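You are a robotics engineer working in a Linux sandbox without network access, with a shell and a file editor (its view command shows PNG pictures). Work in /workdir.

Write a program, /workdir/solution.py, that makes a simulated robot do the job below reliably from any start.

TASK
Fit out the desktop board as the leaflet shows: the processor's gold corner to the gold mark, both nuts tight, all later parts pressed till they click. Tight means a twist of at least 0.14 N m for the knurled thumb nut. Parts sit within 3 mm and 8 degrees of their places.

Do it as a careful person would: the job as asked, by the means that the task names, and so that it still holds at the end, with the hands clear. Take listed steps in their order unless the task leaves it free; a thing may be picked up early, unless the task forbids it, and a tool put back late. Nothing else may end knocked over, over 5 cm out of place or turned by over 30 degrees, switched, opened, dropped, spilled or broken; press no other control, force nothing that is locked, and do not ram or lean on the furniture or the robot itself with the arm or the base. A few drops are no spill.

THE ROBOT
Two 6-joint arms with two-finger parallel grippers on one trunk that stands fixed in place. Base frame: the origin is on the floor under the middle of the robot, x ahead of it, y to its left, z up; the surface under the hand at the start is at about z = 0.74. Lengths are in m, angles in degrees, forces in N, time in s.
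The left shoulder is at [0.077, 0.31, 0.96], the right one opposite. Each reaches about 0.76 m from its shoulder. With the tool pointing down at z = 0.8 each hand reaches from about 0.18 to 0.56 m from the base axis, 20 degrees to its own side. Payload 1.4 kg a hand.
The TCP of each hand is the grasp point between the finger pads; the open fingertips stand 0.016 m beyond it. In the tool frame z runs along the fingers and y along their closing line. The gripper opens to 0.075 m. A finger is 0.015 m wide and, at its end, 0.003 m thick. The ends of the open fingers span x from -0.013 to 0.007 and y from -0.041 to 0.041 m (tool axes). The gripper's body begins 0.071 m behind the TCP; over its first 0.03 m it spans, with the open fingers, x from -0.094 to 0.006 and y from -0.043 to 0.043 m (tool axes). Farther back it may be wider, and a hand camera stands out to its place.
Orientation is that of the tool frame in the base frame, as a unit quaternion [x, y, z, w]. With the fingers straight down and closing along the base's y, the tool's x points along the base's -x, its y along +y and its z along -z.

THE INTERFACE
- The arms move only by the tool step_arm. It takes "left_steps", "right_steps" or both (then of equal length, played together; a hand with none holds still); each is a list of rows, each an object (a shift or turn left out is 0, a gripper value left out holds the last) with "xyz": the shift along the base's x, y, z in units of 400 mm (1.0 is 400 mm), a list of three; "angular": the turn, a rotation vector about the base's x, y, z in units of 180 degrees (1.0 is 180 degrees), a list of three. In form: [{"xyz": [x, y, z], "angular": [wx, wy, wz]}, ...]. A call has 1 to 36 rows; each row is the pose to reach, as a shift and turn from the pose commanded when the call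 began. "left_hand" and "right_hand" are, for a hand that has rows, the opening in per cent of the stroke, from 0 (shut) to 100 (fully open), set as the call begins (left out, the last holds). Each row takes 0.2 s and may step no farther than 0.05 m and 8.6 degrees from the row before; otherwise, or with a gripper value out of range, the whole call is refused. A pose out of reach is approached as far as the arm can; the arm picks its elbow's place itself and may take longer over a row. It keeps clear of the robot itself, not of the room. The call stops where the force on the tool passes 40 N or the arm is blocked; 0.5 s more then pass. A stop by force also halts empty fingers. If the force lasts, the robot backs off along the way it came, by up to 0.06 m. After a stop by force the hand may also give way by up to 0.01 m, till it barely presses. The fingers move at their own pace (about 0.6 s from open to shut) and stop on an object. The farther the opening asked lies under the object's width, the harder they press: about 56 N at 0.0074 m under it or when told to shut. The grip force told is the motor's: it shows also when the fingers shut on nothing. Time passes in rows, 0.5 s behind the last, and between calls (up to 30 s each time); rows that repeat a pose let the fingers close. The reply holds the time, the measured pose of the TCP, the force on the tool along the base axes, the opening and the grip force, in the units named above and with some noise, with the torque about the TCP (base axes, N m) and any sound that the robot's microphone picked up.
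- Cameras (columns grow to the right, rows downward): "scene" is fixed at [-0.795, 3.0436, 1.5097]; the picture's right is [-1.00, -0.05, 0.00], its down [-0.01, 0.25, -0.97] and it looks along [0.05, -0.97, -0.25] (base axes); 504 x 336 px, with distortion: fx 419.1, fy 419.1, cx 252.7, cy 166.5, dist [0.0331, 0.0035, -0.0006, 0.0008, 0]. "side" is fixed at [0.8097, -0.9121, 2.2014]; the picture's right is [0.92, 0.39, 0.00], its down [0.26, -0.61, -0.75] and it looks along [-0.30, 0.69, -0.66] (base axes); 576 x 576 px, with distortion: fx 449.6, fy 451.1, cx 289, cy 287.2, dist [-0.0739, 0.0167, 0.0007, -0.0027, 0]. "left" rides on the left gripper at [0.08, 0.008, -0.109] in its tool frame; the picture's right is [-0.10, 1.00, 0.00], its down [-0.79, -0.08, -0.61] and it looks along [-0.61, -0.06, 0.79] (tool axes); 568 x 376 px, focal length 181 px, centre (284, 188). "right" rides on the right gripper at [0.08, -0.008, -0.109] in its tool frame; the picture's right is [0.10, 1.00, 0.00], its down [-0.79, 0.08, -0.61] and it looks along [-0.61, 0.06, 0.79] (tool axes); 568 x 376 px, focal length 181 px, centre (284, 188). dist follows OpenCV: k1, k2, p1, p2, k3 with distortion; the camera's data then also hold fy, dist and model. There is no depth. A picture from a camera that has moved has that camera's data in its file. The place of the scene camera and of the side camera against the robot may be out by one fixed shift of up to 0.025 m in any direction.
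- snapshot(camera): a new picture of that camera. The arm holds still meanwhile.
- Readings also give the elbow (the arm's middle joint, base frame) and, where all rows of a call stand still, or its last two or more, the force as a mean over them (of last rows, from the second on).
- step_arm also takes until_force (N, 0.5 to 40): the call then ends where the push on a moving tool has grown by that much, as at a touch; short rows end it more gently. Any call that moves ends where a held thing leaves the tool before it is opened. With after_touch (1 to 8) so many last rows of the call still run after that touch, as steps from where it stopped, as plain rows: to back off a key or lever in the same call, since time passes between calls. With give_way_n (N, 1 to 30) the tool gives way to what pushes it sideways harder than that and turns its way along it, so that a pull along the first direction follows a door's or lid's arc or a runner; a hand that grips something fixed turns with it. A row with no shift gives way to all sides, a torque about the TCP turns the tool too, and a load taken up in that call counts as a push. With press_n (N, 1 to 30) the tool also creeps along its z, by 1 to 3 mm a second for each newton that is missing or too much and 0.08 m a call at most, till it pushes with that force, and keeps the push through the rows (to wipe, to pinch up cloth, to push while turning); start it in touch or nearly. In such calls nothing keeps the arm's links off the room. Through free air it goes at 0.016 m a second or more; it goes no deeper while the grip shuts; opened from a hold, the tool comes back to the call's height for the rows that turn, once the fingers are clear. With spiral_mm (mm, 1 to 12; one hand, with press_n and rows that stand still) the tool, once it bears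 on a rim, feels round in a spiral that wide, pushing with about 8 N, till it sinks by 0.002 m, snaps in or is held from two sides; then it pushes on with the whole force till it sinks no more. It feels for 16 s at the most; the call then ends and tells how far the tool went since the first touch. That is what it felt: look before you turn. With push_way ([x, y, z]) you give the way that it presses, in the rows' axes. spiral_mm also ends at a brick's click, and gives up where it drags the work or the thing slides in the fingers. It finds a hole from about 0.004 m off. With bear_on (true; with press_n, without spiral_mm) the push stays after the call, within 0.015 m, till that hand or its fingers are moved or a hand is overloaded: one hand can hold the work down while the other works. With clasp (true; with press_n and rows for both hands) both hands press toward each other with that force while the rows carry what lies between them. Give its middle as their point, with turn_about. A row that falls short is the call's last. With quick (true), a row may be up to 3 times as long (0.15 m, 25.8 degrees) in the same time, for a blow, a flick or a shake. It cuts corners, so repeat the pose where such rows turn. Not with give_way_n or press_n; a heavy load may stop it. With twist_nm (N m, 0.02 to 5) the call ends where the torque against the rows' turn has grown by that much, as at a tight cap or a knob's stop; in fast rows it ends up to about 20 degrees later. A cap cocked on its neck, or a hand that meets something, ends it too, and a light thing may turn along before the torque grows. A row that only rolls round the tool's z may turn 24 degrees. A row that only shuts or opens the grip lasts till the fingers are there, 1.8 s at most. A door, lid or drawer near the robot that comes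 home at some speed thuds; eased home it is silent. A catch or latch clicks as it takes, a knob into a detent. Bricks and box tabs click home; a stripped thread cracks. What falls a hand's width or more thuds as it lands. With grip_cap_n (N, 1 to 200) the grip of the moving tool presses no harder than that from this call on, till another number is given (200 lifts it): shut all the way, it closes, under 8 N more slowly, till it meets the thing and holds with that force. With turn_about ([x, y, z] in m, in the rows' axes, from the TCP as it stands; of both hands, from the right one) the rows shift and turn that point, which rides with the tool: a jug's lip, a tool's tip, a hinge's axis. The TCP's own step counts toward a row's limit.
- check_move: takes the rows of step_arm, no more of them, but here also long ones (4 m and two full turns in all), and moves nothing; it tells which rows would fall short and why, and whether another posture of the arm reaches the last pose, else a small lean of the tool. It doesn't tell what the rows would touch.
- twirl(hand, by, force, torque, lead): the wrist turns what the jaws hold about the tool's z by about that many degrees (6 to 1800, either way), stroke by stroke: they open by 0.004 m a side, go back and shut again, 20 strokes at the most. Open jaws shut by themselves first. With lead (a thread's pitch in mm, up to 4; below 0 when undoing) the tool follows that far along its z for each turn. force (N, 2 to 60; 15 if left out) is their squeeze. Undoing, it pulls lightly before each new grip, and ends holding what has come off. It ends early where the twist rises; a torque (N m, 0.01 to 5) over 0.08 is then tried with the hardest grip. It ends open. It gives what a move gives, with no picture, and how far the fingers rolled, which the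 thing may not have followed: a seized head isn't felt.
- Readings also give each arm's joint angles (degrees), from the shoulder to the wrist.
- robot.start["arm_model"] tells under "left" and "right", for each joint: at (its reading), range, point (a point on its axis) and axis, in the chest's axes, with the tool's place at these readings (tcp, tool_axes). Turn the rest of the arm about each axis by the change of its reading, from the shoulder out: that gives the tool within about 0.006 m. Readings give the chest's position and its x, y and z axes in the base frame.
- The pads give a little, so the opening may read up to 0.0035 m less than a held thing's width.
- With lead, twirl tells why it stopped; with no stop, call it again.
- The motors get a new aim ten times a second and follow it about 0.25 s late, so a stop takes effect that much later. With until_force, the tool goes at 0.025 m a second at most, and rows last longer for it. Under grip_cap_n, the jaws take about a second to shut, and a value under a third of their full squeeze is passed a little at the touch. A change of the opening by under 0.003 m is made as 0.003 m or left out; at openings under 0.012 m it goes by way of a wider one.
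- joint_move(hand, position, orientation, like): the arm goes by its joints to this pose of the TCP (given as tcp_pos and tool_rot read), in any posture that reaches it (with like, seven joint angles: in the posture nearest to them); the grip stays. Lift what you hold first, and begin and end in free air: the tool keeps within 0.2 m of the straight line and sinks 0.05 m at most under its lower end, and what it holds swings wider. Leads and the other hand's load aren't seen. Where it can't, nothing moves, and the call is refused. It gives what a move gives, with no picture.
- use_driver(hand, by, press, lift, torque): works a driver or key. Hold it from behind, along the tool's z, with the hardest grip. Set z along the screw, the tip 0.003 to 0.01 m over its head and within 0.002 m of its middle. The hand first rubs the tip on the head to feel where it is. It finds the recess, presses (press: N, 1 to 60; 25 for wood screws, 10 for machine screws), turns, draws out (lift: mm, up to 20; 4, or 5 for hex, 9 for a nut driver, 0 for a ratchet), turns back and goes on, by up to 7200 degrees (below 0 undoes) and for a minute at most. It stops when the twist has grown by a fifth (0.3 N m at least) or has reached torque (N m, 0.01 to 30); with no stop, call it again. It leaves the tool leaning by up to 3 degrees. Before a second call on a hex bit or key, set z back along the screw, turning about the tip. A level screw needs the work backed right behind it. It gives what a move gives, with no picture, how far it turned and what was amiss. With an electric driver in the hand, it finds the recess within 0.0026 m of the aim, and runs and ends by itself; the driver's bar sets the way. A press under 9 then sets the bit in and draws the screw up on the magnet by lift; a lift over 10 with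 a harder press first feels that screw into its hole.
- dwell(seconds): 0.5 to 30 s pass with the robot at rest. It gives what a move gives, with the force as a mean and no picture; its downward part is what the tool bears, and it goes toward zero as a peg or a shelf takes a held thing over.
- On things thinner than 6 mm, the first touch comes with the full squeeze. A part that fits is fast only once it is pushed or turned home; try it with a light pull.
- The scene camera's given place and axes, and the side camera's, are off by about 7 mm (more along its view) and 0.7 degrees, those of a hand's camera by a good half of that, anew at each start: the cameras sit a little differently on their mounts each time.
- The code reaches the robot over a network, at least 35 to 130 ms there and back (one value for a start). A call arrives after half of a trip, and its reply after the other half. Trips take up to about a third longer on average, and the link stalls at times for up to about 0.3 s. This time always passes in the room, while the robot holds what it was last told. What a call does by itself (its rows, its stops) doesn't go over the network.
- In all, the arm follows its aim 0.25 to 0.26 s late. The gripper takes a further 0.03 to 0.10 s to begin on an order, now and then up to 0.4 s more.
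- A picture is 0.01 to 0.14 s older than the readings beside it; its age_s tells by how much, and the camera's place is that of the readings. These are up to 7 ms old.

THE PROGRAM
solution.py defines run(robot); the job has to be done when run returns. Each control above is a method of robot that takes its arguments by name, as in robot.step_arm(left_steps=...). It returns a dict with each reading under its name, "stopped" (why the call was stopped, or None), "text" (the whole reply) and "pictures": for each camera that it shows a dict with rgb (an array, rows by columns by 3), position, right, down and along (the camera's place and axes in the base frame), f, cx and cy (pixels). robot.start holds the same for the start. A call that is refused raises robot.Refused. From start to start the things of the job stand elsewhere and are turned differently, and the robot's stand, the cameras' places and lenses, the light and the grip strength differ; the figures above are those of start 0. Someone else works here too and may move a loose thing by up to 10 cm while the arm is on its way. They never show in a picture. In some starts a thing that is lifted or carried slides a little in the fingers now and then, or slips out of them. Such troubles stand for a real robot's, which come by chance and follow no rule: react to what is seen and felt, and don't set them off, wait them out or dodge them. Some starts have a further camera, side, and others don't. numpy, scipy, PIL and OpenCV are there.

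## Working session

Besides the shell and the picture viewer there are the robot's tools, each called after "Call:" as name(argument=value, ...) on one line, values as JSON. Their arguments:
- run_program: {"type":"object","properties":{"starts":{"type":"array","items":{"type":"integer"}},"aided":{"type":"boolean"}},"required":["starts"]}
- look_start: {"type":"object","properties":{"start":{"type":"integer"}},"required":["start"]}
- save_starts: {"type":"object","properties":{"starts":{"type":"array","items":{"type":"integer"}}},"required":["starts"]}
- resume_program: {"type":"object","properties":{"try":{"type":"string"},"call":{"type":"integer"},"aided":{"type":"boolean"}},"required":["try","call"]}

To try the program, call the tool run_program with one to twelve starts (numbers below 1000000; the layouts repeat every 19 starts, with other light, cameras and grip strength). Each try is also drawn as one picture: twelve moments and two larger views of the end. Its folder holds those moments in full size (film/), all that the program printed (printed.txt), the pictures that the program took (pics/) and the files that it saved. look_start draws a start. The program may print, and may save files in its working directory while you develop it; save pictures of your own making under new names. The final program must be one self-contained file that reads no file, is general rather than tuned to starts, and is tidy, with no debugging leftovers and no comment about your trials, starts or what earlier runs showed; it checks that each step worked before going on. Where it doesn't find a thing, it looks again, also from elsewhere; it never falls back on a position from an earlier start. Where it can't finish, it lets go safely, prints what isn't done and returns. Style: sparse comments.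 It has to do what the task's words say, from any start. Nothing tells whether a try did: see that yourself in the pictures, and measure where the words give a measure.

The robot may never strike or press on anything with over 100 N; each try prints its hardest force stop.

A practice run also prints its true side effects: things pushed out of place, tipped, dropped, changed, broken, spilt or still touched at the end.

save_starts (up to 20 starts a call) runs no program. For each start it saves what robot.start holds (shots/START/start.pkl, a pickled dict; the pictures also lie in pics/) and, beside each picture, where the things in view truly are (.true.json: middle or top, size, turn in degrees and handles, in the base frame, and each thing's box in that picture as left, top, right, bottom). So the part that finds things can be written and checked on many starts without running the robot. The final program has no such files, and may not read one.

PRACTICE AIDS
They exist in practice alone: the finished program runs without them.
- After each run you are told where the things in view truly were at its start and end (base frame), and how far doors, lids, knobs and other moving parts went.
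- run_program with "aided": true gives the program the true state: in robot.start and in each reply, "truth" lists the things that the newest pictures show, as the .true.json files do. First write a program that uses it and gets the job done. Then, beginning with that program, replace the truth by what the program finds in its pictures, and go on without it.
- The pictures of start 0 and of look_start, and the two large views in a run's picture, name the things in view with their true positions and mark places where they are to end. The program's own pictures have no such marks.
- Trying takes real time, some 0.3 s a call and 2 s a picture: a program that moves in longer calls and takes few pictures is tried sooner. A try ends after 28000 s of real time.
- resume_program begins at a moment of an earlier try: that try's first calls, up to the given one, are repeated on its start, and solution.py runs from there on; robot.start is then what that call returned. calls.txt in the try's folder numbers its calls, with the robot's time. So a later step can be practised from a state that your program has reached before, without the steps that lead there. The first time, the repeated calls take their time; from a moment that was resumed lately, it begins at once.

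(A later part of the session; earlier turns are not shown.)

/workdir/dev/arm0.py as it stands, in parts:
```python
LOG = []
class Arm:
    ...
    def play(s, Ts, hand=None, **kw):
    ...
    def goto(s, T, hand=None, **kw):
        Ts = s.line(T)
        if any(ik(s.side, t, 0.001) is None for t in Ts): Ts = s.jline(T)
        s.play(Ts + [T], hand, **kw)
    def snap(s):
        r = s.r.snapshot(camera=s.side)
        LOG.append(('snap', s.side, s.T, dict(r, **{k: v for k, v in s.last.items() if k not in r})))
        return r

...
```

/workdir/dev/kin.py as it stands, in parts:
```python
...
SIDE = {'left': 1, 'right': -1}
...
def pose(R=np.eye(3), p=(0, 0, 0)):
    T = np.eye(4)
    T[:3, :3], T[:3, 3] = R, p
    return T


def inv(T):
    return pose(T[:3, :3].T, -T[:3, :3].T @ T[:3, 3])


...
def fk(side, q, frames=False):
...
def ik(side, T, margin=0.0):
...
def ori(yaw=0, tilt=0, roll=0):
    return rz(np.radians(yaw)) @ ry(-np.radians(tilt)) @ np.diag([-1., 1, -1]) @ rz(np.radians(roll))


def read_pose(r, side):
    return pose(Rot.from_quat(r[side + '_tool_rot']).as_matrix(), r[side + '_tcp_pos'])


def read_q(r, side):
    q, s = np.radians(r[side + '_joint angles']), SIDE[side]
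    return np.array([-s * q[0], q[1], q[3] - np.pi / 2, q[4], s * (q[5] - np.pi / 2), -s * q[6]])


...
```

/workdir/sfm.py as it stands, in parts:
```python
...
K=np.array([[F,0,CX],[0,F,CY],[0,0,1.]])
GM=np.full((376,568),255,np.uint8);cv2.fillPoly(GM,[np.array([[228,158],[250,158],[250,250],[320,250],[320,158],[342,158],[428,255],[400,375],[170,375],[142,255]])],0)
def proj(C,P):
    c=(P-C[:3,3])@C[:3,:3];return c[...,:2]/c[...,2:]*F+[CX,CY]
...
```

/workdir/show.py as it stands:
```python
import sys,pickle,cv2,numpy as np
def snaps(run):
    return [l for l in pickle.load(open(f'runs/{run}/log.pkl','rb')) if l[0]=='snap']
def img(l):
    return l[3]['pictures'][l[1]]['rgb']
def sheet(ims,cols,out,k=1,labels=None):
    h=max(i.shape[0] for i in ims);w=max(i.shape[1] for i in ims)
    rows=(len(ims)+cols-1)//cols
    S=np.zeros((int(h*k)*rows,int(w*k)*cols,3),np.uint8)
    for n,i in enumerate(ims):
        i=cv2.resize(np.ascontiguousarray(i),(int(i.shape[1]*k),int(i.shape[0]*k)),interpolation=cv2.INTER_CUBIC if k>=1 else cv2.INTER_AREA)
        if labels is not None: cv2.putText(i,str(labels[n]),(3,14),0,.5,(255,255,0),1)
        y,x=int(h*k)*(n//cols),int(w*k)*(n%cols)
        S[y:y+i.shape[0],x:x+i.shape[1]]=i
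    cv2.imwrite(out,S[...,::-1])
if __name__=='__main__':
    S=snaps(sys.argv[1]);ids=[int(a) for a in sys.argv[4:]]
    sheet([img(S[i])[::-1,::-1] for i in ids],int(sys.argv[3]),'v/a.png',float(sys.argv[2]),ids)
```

View /workdir/v/a.png

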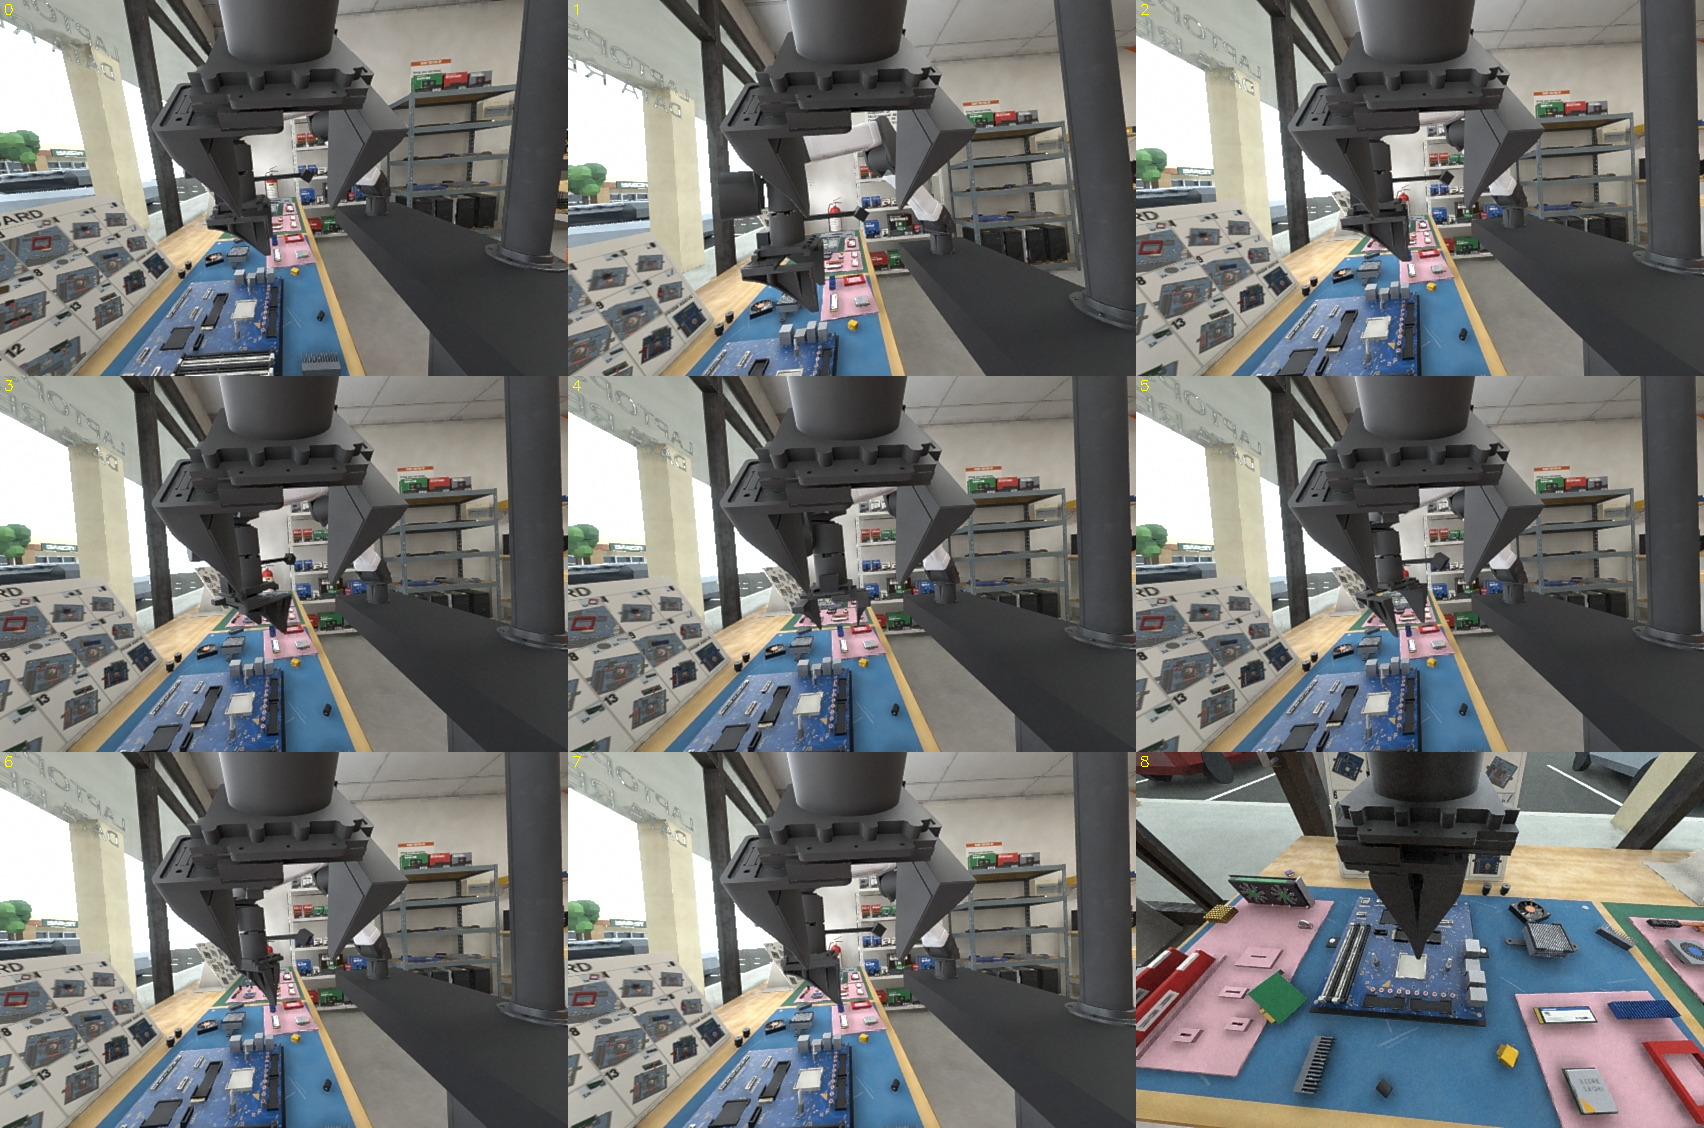

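```bash
cd /workdir && cat > t9.py <<'E'
from sfm import *
S=snaps('005_start8')
ims=[]
for i,b in((1,(130,140,330,330)),(2,(170,120,370,310)),(4,(170,110,370,300)),(7,(170,120,370,310))):
    im=img(S[i])[::-1,::-1][b[1]:b[3],b[0]:b[2]]
    ims.append(np.clip((im/255.)**.6*290,0,255).astype(np.uint8))
sheet(ims,4,'v/a.png',2.3)
L=pickle.load(open('runs/005_start8/log.pkl','rb'))
k=[i for i,l in enumerate(L) if l[0]=='mark']
def qm(r,side): return ik(side,read_pose(r,side))
X=[]
for a,b in((k[0],k[1]),(k[2],k[3])):
  q0=ik('right',L[a+1][2])
  for l in L[a+1:b:2]:
    qc=ik('right',l[2]);q=read_q(l[3],'right')
    print(np.degrees(qc-q0).round(1),np.degrees(q-q0).round(1),np.degrees(qc-q).round(1),l[3]['right_ft_force'])
  for l in L[b+1:b+7]:
    print('dither',np.degrees(ik('right',l[2])-read_q(l[3],'right')).round(1),(read_pose(l[3],'right')-l[2])[:3,3]*1e3)
E
python3 t9.py
```

```text
[0. 0. 0. 0. 0. 0.] [-0.2 -1.1  0.1  0.6  0.7  0.1] [ 0.2  1.1 -0.1 -0.6 -0.7 -0.1] [-3.3, -1.3, 1.9]
[ 0.2  0.8 -0.8  0.8  0.3  0.3] [ 0.  -0.5  0.1  0.5  0.7  0.2] [ 0.2  1.3 -0.9  0.3 -0.4  0.1] [-8.1, -4.2, 0.5]
[ 0.4  1.6 -1.6  1.6  0.6  0.6] [ 0.1  0.3 -0.2  0.7  0.8  0.2] [ 0.3  1.3 -1.4  0.9 -0.2  0.4] [-11.0, -4.7, -1.4]
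[ 0.6  2.4 -2.4  2.4  0.9  0.9] [ 0.1  0.9 -1.   1.6  0.8  0.2] [ 0.5  1.5 -1.4  0.8  0.1  0.7] [-10.4, -5.4, 0.7]
[ 0.8  3.2 -3.2  3.2  1.2  1.2] [ 0.3  1.9 -2.3  2.7  0.9  0.6] [ 0.5  1.3 -0.9  0.5  0.3  0.6] [-8.5, -5.4, -0.5]
[ 0.7  2.9 -2.9  2.9  1.1  1.1] [ 0.3  1.9 -2.3  2.7  0.9  0.8] [ 0.4  1.1 -0.6  0.2  0.2  0.3] [-9.2, -5.0, -0.4]
[ 0.6  2.4 -2.4  2.4  0.9  0.9] [ 0.3  1.9 -2.3  2.7  0.9  0.8] [ 0.3  0.5 -0.1 -0.3 -0.   0.1] [-5.6, -4.0, -0.5]
[ 0.5  1.9 -1.9  1.9  0.7  0.7] [ 0.3  1.9 -2.3  2.7  0.8  0.7] [ 0.1  0.   0.5 -0.9 -0.1 -0. ] [-5.7, -3.7, -0.2]
[ 0.3  1.3 -1.3  1.3  0.5  0.5] [ 0.3  1.9 -2.4  2.4  0.8  0.7] [ 0.  -0.5  1.1 -1.1 -0.3 -0.2] [1.2, 0.7, 0.6]
[ 0.2  0.8 -0.8  0.8  0.3  0.3] [ 0.2  1.9 -1.9  1.7  0.8  0.6] [-0.  -1.1  1.1 -0.9 -0.5 -0.3] [7.1, 2.2, -0.5]
[ 0.1  0.3 -0.3  0.3  0.1  0.1] [ 0.1  1.8 -1.2  1.   0.7  0.4] [-0.1 -1.5  1.  -0.8 -0.6 -0.3] [9.0, 4.9, -0.1]
[-0.1 -0.3  0.3 -0.3 -0.1 -0.1] [ 0.1  1.7 -0.6  0.5  0.6  0.2] [-0.2 -1.9  0.9 -0.8 -0.7 -0.3] [10.3, 4.4, -0.4]
[-0.2 -0.8  0.8 -0.8 -0.3 -0.3] [ 0.   1.6 -0.5  0.3  0.5  0. ] [-0.2 -2.4  1.3 -1.1 -0.8 -0.3] [6.8, 3.8, -1.0]
[-0.3 -1.3  1.3 -1.3 -0.5 -0.5] [ 0.   0.5  0.4 -0.5  0.4  0. ] [-0.4 -1.8  1.  -0.9 -0.9 -0.5] [9.7, 5.2, -0.6]
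[-0.5 -1.9  1.9 -1.9 -0.7 -0.7] [-0.1  0.4  0.6 -0.8  0.2 -0.1] [-0.4 -2.2  1.3 -1.1 -0.9 -0.6] [7.2, 4.5, -1.1]
[-0.6 -2.4  2.4 -2.4 -0.9 -0.9] [-0.1 -0.4  1.4 -1.5 -0.2 -0.2] [-0.5 -2.   1.  -0.9 -0.7 -0.7] [7.1, 4.9, -0.6]
[-0.7 -2.9  2.9 -2.9 -1.1 -1.1] [-0.3 -0.6  1.5 -1.5 -0.3 -0.5] [-0.5 -2.3  1.5 -1.5 -0.8 -0.6] [6.8, 3.8, -1.0]
[-0.8 -3.2  3.2 -3.2 -1.2 -1.2] [-0.5 -1.4  2.5 -2.6 -0.3 -0.7] [-0.3 -1.8  0.7 -0.6 -0.9 -0.5] [9.7, 5.6, -0.4]
[-0.7 -2.7  2.7 -2.7 -1.  -1. ] [-0.5 -1.4  2.6 -2.7 -0.3 -0.7] [-0.2 -1.2  0.1  0.  -0.7 -0.3] [-0.5, -0.5, -1.7]
[-0.5 -2.1  2.1 -2.1 -0.8 -0.8] [-0.5 -1.4  2.7 -2.6 -0.3 -0.7] [-0.1 -0.7 -0.5  0.4 -0.5 -0.1] [-3.4, -1.3, -1.2]
[-0.4 -1.6  1.6 -1.6 -0.6 -0.6] [-0.5 -1.4  2.6 -2.5 -0.3 -0.7] [ 0.1 -0.2 -1.   0.9 -0.3  0.1] [-1.9, -1.1, -1.1]
[-0.3 -1.1  1.1 -1.1 -0.4 -0.4] [-0.4 -1.4  2.1 -1.7 -0.2 -0.7] [ 0.1  0.4 -1.   0.6 -0.2  0.3] [-7.1, -3.4, -1.0]
[-0.1 -0.5  0.5 -0.5 -0.2 -0.2] [-0.3 -1.4  1.8 -1.4 -0.2 -0.7] [ 0.1  0.9 -1.2  0.8 -0.   0.5] [-8.9, -3.8, -0.9]
[0. 0. 0. 0. 0. 0.] [-0.2 -1.3  1.2 -0.8 -0.1 -0.6] [ 0.2  1.3 -1.2  0.8  0.1  0.6] [-9.8, -3.7, -1.2]
[ 0.1  0.5 -0.5  0.5  0.2  0.2] [-0.2 -0.3 -0.1  0.3 -0.2 -0.2] [ 0.3  0.9 -0.4  0.2  0.4  0.4] [-9.9, -5.9, -1.0]
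[ 0.3  1.1 -1.1  1.1  0.4  0.4] [-0.1 -0.1 -0.2  0.7 -0.1 -0.2] [ 0.3  1.2 -0.8  0.3  0.5  0.6] [-9.1, -4.7, -0.1]
[ 0.4  1.6 -1.6  1.6  0.6  0.6] [ 0.   0.7 -1.2  1.3 -0.1 -0.1] [ 0.4  0.9 -0.4  0.3  0.7  0.7] [-10.0, -4.6, -0.4]
[ 0.5  2.1 -2.1  2.1  0.8  0.8] [ 0.1  0.8 -1.3  1.7 -0.1  0.4] [ 0.4  1.4 -0.8  0.4  0.9  0.4] [-10.5, -6.1, -0.8]
[ 0.7  2.7 -2.7  2.7  1.   1. ] [ 0.2  1.5 -1.8  2.2  0.4  0.5] [ 0.4  1.2 -0.8  0.4  0.6  0.5] [-10.2, -5.4, -1.8]
[ 0.8  3.2 -3.2  3.2  1.2  1.2] [ 0.3  2.1 -2.3  2.8  0.4  0.7] [ 0.5  1.1 -0.9  0.4  0.8  0.5] [-10.5, -6.1, -0.5]
dither [-0.  -0.2 -0.1  0.1 -0.1  0.2] [-0.312 -0.292 -1.924]
dither [ 0.  -0.4 -0.4 -0.2 -0.   0.2] [-3.082 -1.95  -4.242]
dither [ 0.  -0.1  0.  -0.3 -0.1  0. ] [-1.583 -0.06  -0.75 ]
dither [ 0.1 -0.4 -0.5  0.2 -0.  -0. ] [-2.018 -1.243 -4.935]
dither [-0.1  0.1 -0.4  0.1  0.1 -0. ] [-0.939 -0.677 -0.568]
dither [-0.  -0.1  0.4 -0.2  0.   0. ] [1.058 0.418 0.83 ]
[0. 0. 0. 0. 0. 0.] [ 0.1 -1.7  1.5  1.   0.9  0.2] [-0.1  1.7 -1.5 -1.  -0.9 -0.2] [-12.2, -4.0, -1.1]
[ 0.2  0.8 -0.8  0.8  0.3  0.3] [ 0.2 -0.7  0.3  0.9  0.9  0.3] [-0.   1.5 -1.1 -0.1 -0.6 -0. ] [-12.3, -4.0, -0.5]
[ 0.4  1.6 -1.6  1.6  0.6  0.6] [ 0.4  0.4 -1.   1.2  0.9  0.3] [-0.   1.2 -0.6  0.4 -0.3  0.3] [-12.8, -4.6, -1.2]
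[ 0.6  2.4 -2.4  2.4  0.9  0.9] [ 0.4  0.9 -1.2  1.7  0.9  0.4] [ 0.2  1.5 -1.2  0.7  0.   0.5] [-11.4, -3.8, -1.1]
[ 0.8  3.2 -3.2  3.2  1.2  1.2] [ 0.5  1.6 -1.8  2.3  1.   0.4] [ 0.3  1.6 -1.4  0.9  0.2  0.8] [-12.1, -4.4, -0.1]
[ 0.7  2.9 -2.9  2.9  1.1  1.1] [ 0.5  2.  -2.8  3.   1.   0.4] [ 0.2  0.9 -0.1 -0.   0.1  0.7] [-12.4, -4.9, -0.9]
[ 0.6  2.4 -2.4  2.4  0.9  0.9] [ 0.5  2.  -2.9  3.1  1.   0.4] [ 0.1  0.4  0.5 -0.7 -0.1  0.5] [-3.5, -2.1, -0.1]
[ 0.5  1.9 -1.9  1.9  0.7  0.7] [ 0.4  2.  -2.9  3.1  0.9  0.4] [ 0.  -0.2  1.1 -1.2 -0.2  0.3] [1.4, 0.0, 1.4]
[ 0.3  1.3 -1.3  1.3  0.5  0.5] [ 0.3  2.  -2.3  2.6  0.9  0.4] [ 0.  -0.7  1.  -1.2 -0.4  0.1] [7.8, 3.4, 1.3]
[ 0.2  0.8 -0.8  0.8  0.3  0.3] [ 0.2  1.9 -2.   2.2  0.9  0.4] [-0.  -1.1  1.2 -1.4 -0.6 -0.1] [7.8, 3.0, 0.9]
[ 0.1  0.3 -0.3  0.3  0.1  0.1] [ 0.2  1.9 -1.2  1.6  0.9  0.4] [-0.2 -1.7  1.  -1.3 -0.8 -0.3] [8.5, 3.2, -0.3]
[-0.1 -0.3  0.3 -0.3 -0.1 -0.1] [ 0.1  1.7 -0.7  0.9  0.8  0.4] [-0.2 -2.   1.  -1.1 -0.9 -0.5] [12.9, 5.1, -0.6]
[-0.2 -0.8  0.8 -0.8 -0.3 -0.3] [ 0.1  1.5 -0.4  0.4  0.4  0.3] [-0.3 -2.3  1.2 -1.2 -0.7 -0.6] [9.2, 3.6, -0.3]
[-0.3 -1.3  1.3 -1.3 -0.5 -0.5] [ 0.1  0.6  0.6 -0.4  0.2 -0.1] [-0.5 -2.   0.8 -0.9 -0.7 -0.4] [12.0, 3.7, 0.5]
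[-0.5 -1.9  1.9 -1.9 -0.7 -0.7] [ 0.  -0.2  1.5 -1.   0.1 -0.1] [-0.5 -1.7  0.4 -0.8 -0.8 -0.6] [11.4, 5.2, 1.0]
[-0.6 -2.4  2.4 -2.4 -0.9 -0.9] [-0.2 -0.3  1.5 -1.2 -0.2 -0.3] [-0.4 -2.1  0.9 -1.2 -0.7 -0.6] [9.2, 3.9, -0.6]
[-0.7 -2.9  2.9 -2.9 -1.1 -1.1] [-0.2 -1.   2.1 -2.  -0.2 -0.4] [-0.6 -2.   0.9 -0.9 -0.9 -0.7] [13.0, 4.5, 0.9]
[-0.8 -3.2  3.2 -3.2 -1.2 -1.2] [-0.3 -1.1  2.2 -2.1 -0.3 -0.6] [-0.5 -2.1  1.  -1.1 -0.9 -0.6] [9.5, 3.5, -0.9]
[-0.7 -2.7  2.7 -2.7 -1.  -1. ] [-0.3 -1.1  2.2 -2.1 -0.3 -0.6] [-0.4 -1.6  0.5 -0.5 -0.7 -0.4] [11.4, 3.9, -0.2]
[-0.5 -2.1  2.1 -2.1 -0.8 -0.8] [-0.3 -1.1  2.3 -2.1 -0.3 -0.6] [-0.3 -1.1 -0.1 -0.  -0.5 -0.2] [1.5, 0.5, -2.0]
[-0.4 -1.6  1.6 -1.6 -0.6 -0.6] [-0.3 -1.1  2.3 -2.2 -0.3 -0.6] [-0.1 -0.5 -0.7  0.6 -0.3 -0. ] [-4.2, -0.7, -2.1]
[-0.3 -1.1  1.1 -1.1 -0.4 -0.4] [-0.2 -1.1  2.3 -1.9 -0.3 -0.6] [-0.1  0.  -1.2  0.9 -0.1  0.2] [-7.4, -1.6, -2.5]
[-0.1 -0.5  0.5 -0.5 -0.2 -0.2] [-0.1 -1.1  2.2 -1.8 -0.3 -0.5] [-0.1  0.5 -1.6  1.3  0.1  0.3] [-7.0, -2.4, -1.3]
[0. 0. 0. 0. 0. 0.] [-0.1 -1.1  1.3 -0.9 -0.2 -0.5] [ 0.1  1.1 -1.3  0.9  0.2  0.5] [-8.5, -3.0, -1.3]
[ 0.1  0.5 -0.5  0.5  0.2  0.2] [-0.1 -1.   0.8 -0.3 -0.1 -0.4] [ 0.2  1.5 -1.3  0.9  0.3  0.6] [-12.2, -4.9, -1.3]
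[ 0.3  1.1 -1.1  1.1  0.4  0.4] [ 0.  -0.6  0.7 -0.1 -0.  -0.3] [ 0.2  1.6 -1.7  1.2  0.4  0.7] [-11.8, -4.4, -1.2]
[ 0.4  1.6 -1.6  1.6  0.6  0.6] [ 0.  -0.1  0.2  0.3  0.1  0. ] [ 0.4  1.7 -1.8  1.3  0.5  0.6] [-12.5, -4.5, -0.4]
[ 0.5  2.1 -2.1  2.1  0.8  0.8] [ 0.2  0.6 -0.8  1.1  0.3  0.3] [ 0.3  1.5 -1.3  1.1  0.5  0.5] [-10.8, -4.1, -1.1]
[ 0.7  2.7 -2.7  2.7  1.   1. ] [ 0.2  1.2 -1.6  1.9  0.5  0.5] [ 0.4  1.4 -1.   0.8  0.5  0.5] [-11.0, -4.0, 0.0]
[ 0.8  3.2 -3.2  3.2  1.2  1.2] [ 0.3  1.4 -1.7  2.   0.7  0.5] [ 0.5  1.8 -1.5  1.2  0.5  0.7] [-7.0, -2.4, 0.5]
dither [-0.  -0.2 -0.  -0.2 -0.2  0.2] [-1.108  0.214 -1.73 ]
dither [ 0.  -0.   0.2 -0.5 -0.1  0.2] [-0.821 -0.636  0.297]
dither [-0.1 -0.6  0.2 -0.2  0.   0. ] [-0.98   0.137 -4.588]
dither [-0.  -0.3  0.  -0.1 -0.1 -0. ] [-1.177  0.06  -3.157]
dither [ 0.  -0.1 -0.3 -0.  -0.1 -0. ] [-1.01  -0.945 -2.343]
dither [ 0.1 -0.  -0.1 -0.2 -0.   0.1] [-1.332 -0.654 -1.567]
```

View /workdir/v/a.png

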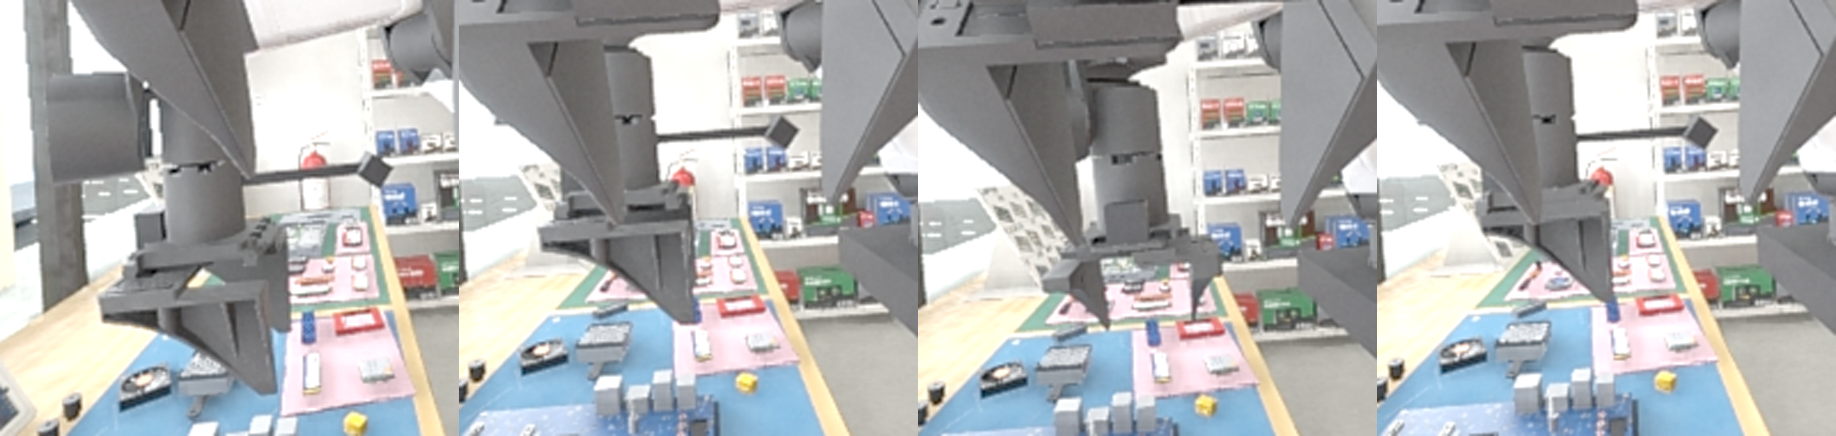

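```bash
cd /workdir
cat > dev/run3.py <<'E'

def run(robot):
    A = {s: Arm(robot, s) for s in SIDE}
    L, R = A['left'], A['right']
    R.goto(pose(ori(0, 10), (0.48, -0.1, 0.84)))
    q0 = R.q.copy()
    amp = np.radians([0.8, 3.2, 3.2, 3.2, 1.2, 1.2]) * [1, 1, -1, 1, 1, 1]
    seq = [1, 1, -.85, -.85, .7, .7, -.55, -.55, .4, .4, -.25, -.25, 0, 0]
    R.play([fk('right', q0 + amp * t) for t in np.interp(np.arange(28) / 2, np.arange(14), seq)])
    for j, (a, b) in enumerate([(.4, 1.2), (1.4, 3.4), (1, 3), (1, 3), (.7, 1.9), (.5, 1.7)]):
        for sg in (1, -1):
            LOG.append(('mark', 'pulse', j, sg))
            for v in np.linspace(a, b, 9):
                q = read_q(R.last, 'right')
                d = np.zeros(6); d[j] = np.radians(v * sg)
                R.play([fk('right', q), fk('right', q + d), fk('right', q)])
                LOG[-1] += (v * sg,)
    LOG.append(('mark', 'cam'))
    R.goto(pose(ori(0, 40), (0.6, -0.37, 0.92)))
    R.goto(pose(ori(0, 80), (0.76, -0.37, 0.88)))
    for z in np.arange(0.85, 0.77, -0.005):
        R.play([pose(ori(0, 80), (0.76, -0.37, z))])
        print(round(z, 3), R.last['right_tcp_pos'], R.last['right_ft_force'], R.last['right_ft_torque'], (read_pose(R.last, 'right') @ [0.08, 0, -0.109, 1]).round(3))
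        if R.last['right_ft_force'][2] > 10: break
    R.snap()
    R.goto(pose(ori(0, 80), (0.76, -0.37, 0.88)))
    pickle.dump(LOG, open('log.pkl', 'wb'))
E
cat dev/kin.py dev/arm0.py dev/run3.py > solution.py
```

```text
(no output)
```

Call:
run_program(starts=[8])

```text
start 8: the program ran to its end; ended at 159 s after 126 calls; force stops 0; side effects: none; picture: runs/006_start8/film.png
truly, at the start (base frame, m): desktop processor middle [0.324, -0.253, 0.756], turned -84.0 degrees; socket frame middle [0.344, -0.379, 0.757], turned -84.0 degrees; finned cooler middle [0.536, -0.275, 0.757], turned -92.0 degrees; knurled thumb nut middle [0.686, -0.194, 0.752], turned 50.0 degrees; knurled thumb nut middle [0.69, -0.238, 0.752], turned -10.0 degrees; cooler fan middle [0.623, -0.277, 0.747], turned 28.0 degrees; red memory stick middle [0.388, 0.341, 0.763], turned -90.0 degrees; red memory stick middle [0.388, 0.295, 0.763], turned -90.0 degrees; stick drive middle [0.405, -0.261, 0.755], turned -84.0 degrees; drive heat sink middle [0.42, -0.37, 0.758], turned -84.0 degrees; long heat sink middle [0.566, -0.425, 0.747], turned 40.0 degrees; long heat sink middle [0.326, 0.063, 0.747], turned -1.0 degrees; square heat sink middle [0.556, 0.361, 0.752], turned 0.0 degrees; twin fan video card middle [0.601, 0.261, 0.781], turned -90.0 degrees; fast network card middle [0.401, 0.151, 0.748], turned 60.0 degrees; wireless module middle [0.421, 0.391, 0.744], turned -159.0 degrees
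truly, at the end (base frame, m): desktop processor middle [0.324, -0.253, 0.756], turned -84.0 degrees; socket frame middle [0.344, -0.379, 0.757], turned -84.0 degrees; finned cooler middle [0.536, -0.275, 0.757], turned -92.0 degrees; knurled thumb nut middle [0.686, -0.194, 0.752], turned 50.0 degrees; knurled thumb nut middle [0.69, -0.238, 0.752], turned -10.0 degrees; cooler fan middle [0.623, -0.277, 0.747], turned 28.0 degrees; red memory stick middle [0.388, 0.341, 0.763], turned -90.0 degrees; red memory stick middle [0.388, 0.295, 0.763], turned -90.0 degrees; stick drive middle [0.405, -0.261, 0.755], turned -84.0 degrees; drive heat sink middle [0.42, -0.37, 0.758], turned -84.0 degrees; long heat sink middle [0.566, -0.425, 0.747], turned 40.0 degrees; long heat sink middle [0.326, 0.063, 0.747], turned -1.0 degrees; square heat sink middle [0.556, 0.361, 0.752], turned 0.0 degrees; twin fan video card middle [0.601, 0.261, 0.781], turned -90.0 degrees; fast network card middle [0.401, 0.151, 0.748], turned 60.0 degrees; wireless module middle [0.421, 0.391, 0.744], turned -159.0 degrees
0.85 [0.7553, -0.3773, 0.8516] [-9.6, 1.4, 2.6] [-0.04, 0.08, -0.04] [ 0.632 -0.375  0.796  1.   ]
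0.845 [0.7563, -0.3774, 0.8498] [-11.7, 1.5, 3.6] [-0.05, 0.14, -0.06] [ 0.634 -0.376  0.792  1.   ]
0.84 [0.7565, -0.3772, 0.8451] [-9.1, 0.4, 4.6] [-0.06, 0.11, -0.08] [ 0.634 -0.376  0.787  1.   ]
0.835 [0.7564, -0.3769, 0.8403] [-9.5, 0.6, 4.5] [-0.02, 0.11, -0.05] [ 0.634 -0.375  0.782  1.   ]
0.83 [0.756, -0.3768, 0.8351] [-10.5, 0.4, 3.6] [-0.07, 0.13, -0.05] [ 0.634 -0.375  0.777  1.   ]
0.825 [0.756, -0.3768, 0.8292] [-10.3, 0.8, 4.0] [-0.05, 0.1, -0.04] [ 0.634 -0.375  0.772  1.   ]
0.82 [0.7557, -0.3763, 0.8253] [-11.0, 0.9, 3.9] [-0.05, 0.11, -0.04] [ 0.634 -0.375  0.767  1.   ]
0.815 [0.7566, -0.3766, 0.8209] [-10.3, 1.2, 4.1] [-0.06, 0.17, -0.04] [ 0.634 -0.375  0.763  1.   ]
0.81 [0.7573, -0.3768, 0.8214] [-11.3, 1.3, 5.9] [-0.05, 0.32, -0.08] [ 0.636 -0.375  0.763  1.   ]
0.805 [0.7594, -0.3771, 0.8226] [-12.5, 0.7, 7.9] [-0.04, 0.72, 0.01] [ 0.638 -0.376  0.763  1.   ]
0.8 [0.7613, -0.3772, 0.8237] [-12.9, 1.8, 8.8] [0.01, 1.13, -0.09] [ 0.641 -0.376  0.763  1.   ]
0.795 [0.7636, -0.3775, 0.8248] [-14.2, 1.1, 10.7] [0.01, 1.4, -0.08] [ 0.644 -0.376  0.762  1.   ]
```

```bash
cd /workdir; cat > t10.py <<'E'
from sfm import *
L=pickle.load(open('runs/006_start8/log.pkl','rb'))
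prev=None
for l in L:
    if l[0]=='mark':
        if l[1]=='cam':break
        print('\n',l,end=': ');j=l[2];continue
    r=l[3];T=read_pose(r,'right')
    if len(l)>4:
        _,fr=fk('right',read_q(r,'right'),True);v=np.cross(fr[j][1],T[:3,3]-fr[j][0]);d=(T-prev)[:3,3]*1e3
        a=d@v/np.linalg.norm(v)
        print(f'{l[4]:.2f}>{a:.1f}({np.sqrt(max(0,d@d-a*a)):.1f})',end=' ')
    prev=T
E
python3 t10.py; cat runs/006_start8/printed.txt | cut -c1-200
```

```text
 ('mark', 'pulse', 0, 1): 0.40>0.1(0.1) 0.50>-0.1(0.0) 0.60>0.5(0.1) 0.70>-0.2(0.1) 0.80>-0.1(0.1) 0.90>0.2(0.0) 1.00>-0.3(0.1) 1.10>0.4(0.1) 1.20>0.5(0.3) 
 ('mark', 'pulse', 0, -1): -0.40>-0.8(0.3) -0.50>-0.1(0.0) -0.60>0.3(0.1) -0.70>-0.1(0.1) -0.80>-0.1(0.1) -0.90>-0.8(0.1) -1.00>-0.3(0.1) -1.10>0.0(0.1) -1.20>-0.5(0.2) 
 ('mark', 'pulse', 1, 1): 1.40>0.1(0.4) 1.65>0.1(0.3) 1.90>-0.0(0.3) 2.15>0.0(0.1) 2.40>0.1(0.3) 2.65>0.5(0.4) 2.90>0.5(0.1) 3.15>4.2(0.5) 3.40>4.3(0.5) 
 ('mark', 'pulse', 1, -1): -1.40>-0.1(0.3) -1.65>0.0(0.0) -1.90>-0.1(0.2) -2.15>-0.0(0.4) -2.40>0.0(0.9) -2.65>-0.7(0.5) -2.90>-1.1(0.2) -3.15>-1.4(0.2) -3.40>-0.2(1.0) 
 ('mark', 'pulse', 2, 1): 1.00>0.0(0.1) 1.25>-0.0(0.7) 1.50>0.2(0.2) 1.75>0.2(0.0) 2.00>-0.1(0.2) 2.25>5.2(0.2) 2.50>4.6(0.0) 2.75>5.3(0.2) 3.00>10.9(0.5) 
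 ('mark', 'pulse', 2, -1): -1.00>-2.4(0.4) -1.25>-0.1(0.4) -1.50>0.0(0.1) -1.75>-0.0(0.2) -2.00>0.0(0.1) -2.25>-1.1(0.3) -2.50>-2.2(0.2) -2.75>-5.8(0.3) -3.00>-4.1(0.5) 
 ('mark', 'pulse', 3, 1): 1.00>1.5(1.0) 1.25>1.0(0.4) 1.50>1.4(0.2) 1.75>0.9(0.2) 2.00>2.0(0.5) 2.25>2.7(0.1) 2.50>3.2(0.6) 2.75>3.3(1.1) 3.00>4.4(0.5) 
 ('mark', 'pulse', 3, -1): -1.00>-1.0(0.3) -1.25>-0.8(0.4) -1.50>-0.2(0.2) -1.75>-0.0(0.1) -2.00>-1.8(0.4) -2.25>-1.3(0.5) -2.50>-2.4(0.1) -2.75>-2.2(0.2) -3.00>-2.5(1.0) 
 ('mark', 'pulse', 4, 1): 0.70>0.0(1.0) 0.85>-0.4(0.2) 1.00>-0.3(0.2) 1.15>0.7(0.3) 1.30>0.5(0.1) 1.45>0.4(0.1) 1.60>0.1(0.2) 1.75>0.2(0.0) 1.90>-0.0(0.1) 
 ('mark', 'pulse', 4, -1): -0.70>0.1(0.0) -0.85>0.1(0.0) -1.00>-0.0(0.1) -1.15>-0.2(0.1) -1.30>-0.1(0.1) -1.45>0.1(0.0) -1.60>-0.1(0.1) -1.75>-1.3(0.2) -1.90>-0.0(0.1) 
 ('mark', 'pulse', 5, 1): 0.50>0.1(0.1) 0.65>0.0(0.0) 0.80>0.7(0.4) 0.95>0.0(0.1) 1.10>-0.4(0.1) 1.25>0.4(0.1) 1.40>-0.1(0.0) 1.55>0.0(0.1) 1.70>0.2(0.0) 
 ('mark', 'pulse', 5, -1): -0.50>0.0(0.0) -0.65>0.2(0.0) -0.80>-0.1(0.1) -0.95>-0.1(0.1) -1.10>0.3(0.1) -1.25>-0.6(0.2) -1.40>0.1(0.1) -1.55>-0.4(0.0) -1.70>0.0(0.2) 0.85 [0.7553, -0.3773, 0.8516] [-9.6, 1.4, 2.6] [-0.04, 0.08, -0.04] [ 0.632 -0.375  0.796  1.   ]
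0.845 [0.7563, -0.3774, 0.8498] [-11.7, 1.5, 3.6] [-0.05, 0.14, -0.06] [ 0.634 -0.376  0.792  1.   ]
0.84 [0.7565, -0.3772, 0.8451] [-9.1, 0.4, 4.6] [-0.06, 0.11, -0.08] [ 0.634 -0.376  0.787  1.   ]
0.835 [0.7564, -0.3769, 0.8403] [-9.5, 0.6, 4.5] [-0.02, 0.11, -0.05] [ 0.634 -0.375  0.782  1.   ]
0.83 [0.756, -0.3768, 0.8351] [-10.5, 0.4, 3.6] [-0.07, 0.13, -0.05] [ 0.634 -0.375  0.777  1.   ]
0.825 [0.756, -0.3768, 0.8292] [-10.3, 0.8, 4.0] [-0.05, 0.1, -0.04] [ 0.634 -0.375  0.772  1.   ]
0.82 [0.7557, -0.3763, 0.8253] [-11.0, 0.9, 3.9] [-0.05, 0.11, -0.04] [ 0.634 -0.375  0.767  1.   ]
0.815 [0.7566, -0.3766, 0.8209] [-10.3, 1.2, 4.1] [-0.06, 0.17, -0.04] [ 0.634 -0.375  0.763  1.   ]
0.81 [0.7573, -0.3768, 0.8214] [-11.3, 1.3, 5.9] [-0.05, 0.32, -0.08] [ 0.636 -0.375  0.763  1.   ]
0.805 [0.7594, -0.3771, 0.8226] [-12.5, 0.7, 7.9] [-0.04, 0.72, 0.01] [ 0.638 -0.376  0.763  1.   ]
0.8 [0.7613, -0.3772, 0.8237] [-12.9, 1.8, 8.8] [0.01, 1.13, -0.09] [ 0.641 -0.376  0.763  1.   ]
0.795 [0.7636, -0.3775, 0.8248] [-14.2, 1.1, 10.7] [0.01, 1.4, -0.08] [ 0.644 -0.376  0.762  1.   ]
```

```bash
cd /workdir
cat > look.py <<'E'
from sfm import *
def virt(im,C,p,half,s):
    d=np.array(p)-C[:3,3];D=np.linalg.norm(d);z=d/D
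    x=np.cross(z,[0,0,1]) if z[2]>-.97 else np.cross(z,[1,0,0]);x/=np.linalg.norm(x);y=np.cross(z,x)
    W,H=int(2*half[0]*s),int(2*half[1]*s)
    Kv=np.array([[s*D,0,W/2],[0,s*D,H/2],[0,0,1]]);R=np.c_[x,y,z]
    Hm=K@C[:3,:3].T@R@np.linalg.inv(Kv)
    return cv2.warpPerspective(im,Hm,(W,H),flags=cv2.INTER_CUBIC|cv2.WARP_INVERSE_MAP),np.linalg.inv(Hm)
def best(C,p,rad,n,sep=18):
    sc=[]
    for i,c in enumerate(C):
        pts=np.array(p)+rad*np.array([[0,0,0],[1,0,0],[-1,0,0],[0,1,0],[0,-1,0]])
        z=(pts-c[:3,3])@c[:3,2];uv=proj(c,pts).astype(int)
        if z.min()<.02 or (uv<0).any() or (uv>=[568,376]).any() or not GM[uv[:,1],uv[:,0]].all(): continue
        d=pts[0]-c[:3,3];sc.append((z[0]**1.5/np.linalg.norm(d)**.5,i,d/np.linalg.norm(d)))
    out=[]
    for s,i,d in sorted(sc,key=lambda a:a[0]):
        if all(d@e<np.cos(np.radians(sep)) for _,e in out): out.append((i,d))
    return [i for i,_ in out[:n]]
def crops(S,C,p,half,s,n=4,gamma=.75,draw=None,sep=18):
    ims=[]
    for i in best(C,p,half[0]*.5,n,sep):
        o,Hi=virt(img(S[i]),C[i],p,half,s);o=np.clip((o/255.)**gamma*255,0,255).astype(np.uint8)
        if draw: draw(o,C[i],Hi)
        ims.append(o)
    return ims+[np.zeros((int(2*half[1]*s),int(2*half[0]*s),3),np.uint8)]*(n-len(ims))
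def load8():
    ids,C=pickle.load(open('poses8.pkl','rb'));S=snaps('004_start8');return [S[i] for i in ids],C
E
cat > t11.py <<'E'
from look import *
S,C=load8()
ims=[]
for p,h in (((.603,.245,.775),.085),((.535,-.29,.755),.075),((.407,.135,.745),.055)):
    ims+=crops(S,C,p,(h,h*.7),230/h,4)
sheet(ims,4,'v/a.png')
ims=[]
for p,h in (((.345,-.185,.745),.018),((.308,-.035,.743),.018),((.725,.287,.741),.022),((.43,.375,.741),.028),((.685,-.258,.748),.025),((.546,.16,.752),.02)):
    ims+=crops(S,C,p,(h,h*.8),140/h,3)
sheet(ims,6,'v/b.png')
E
python3 t11.py
```

```text
(no output)
```

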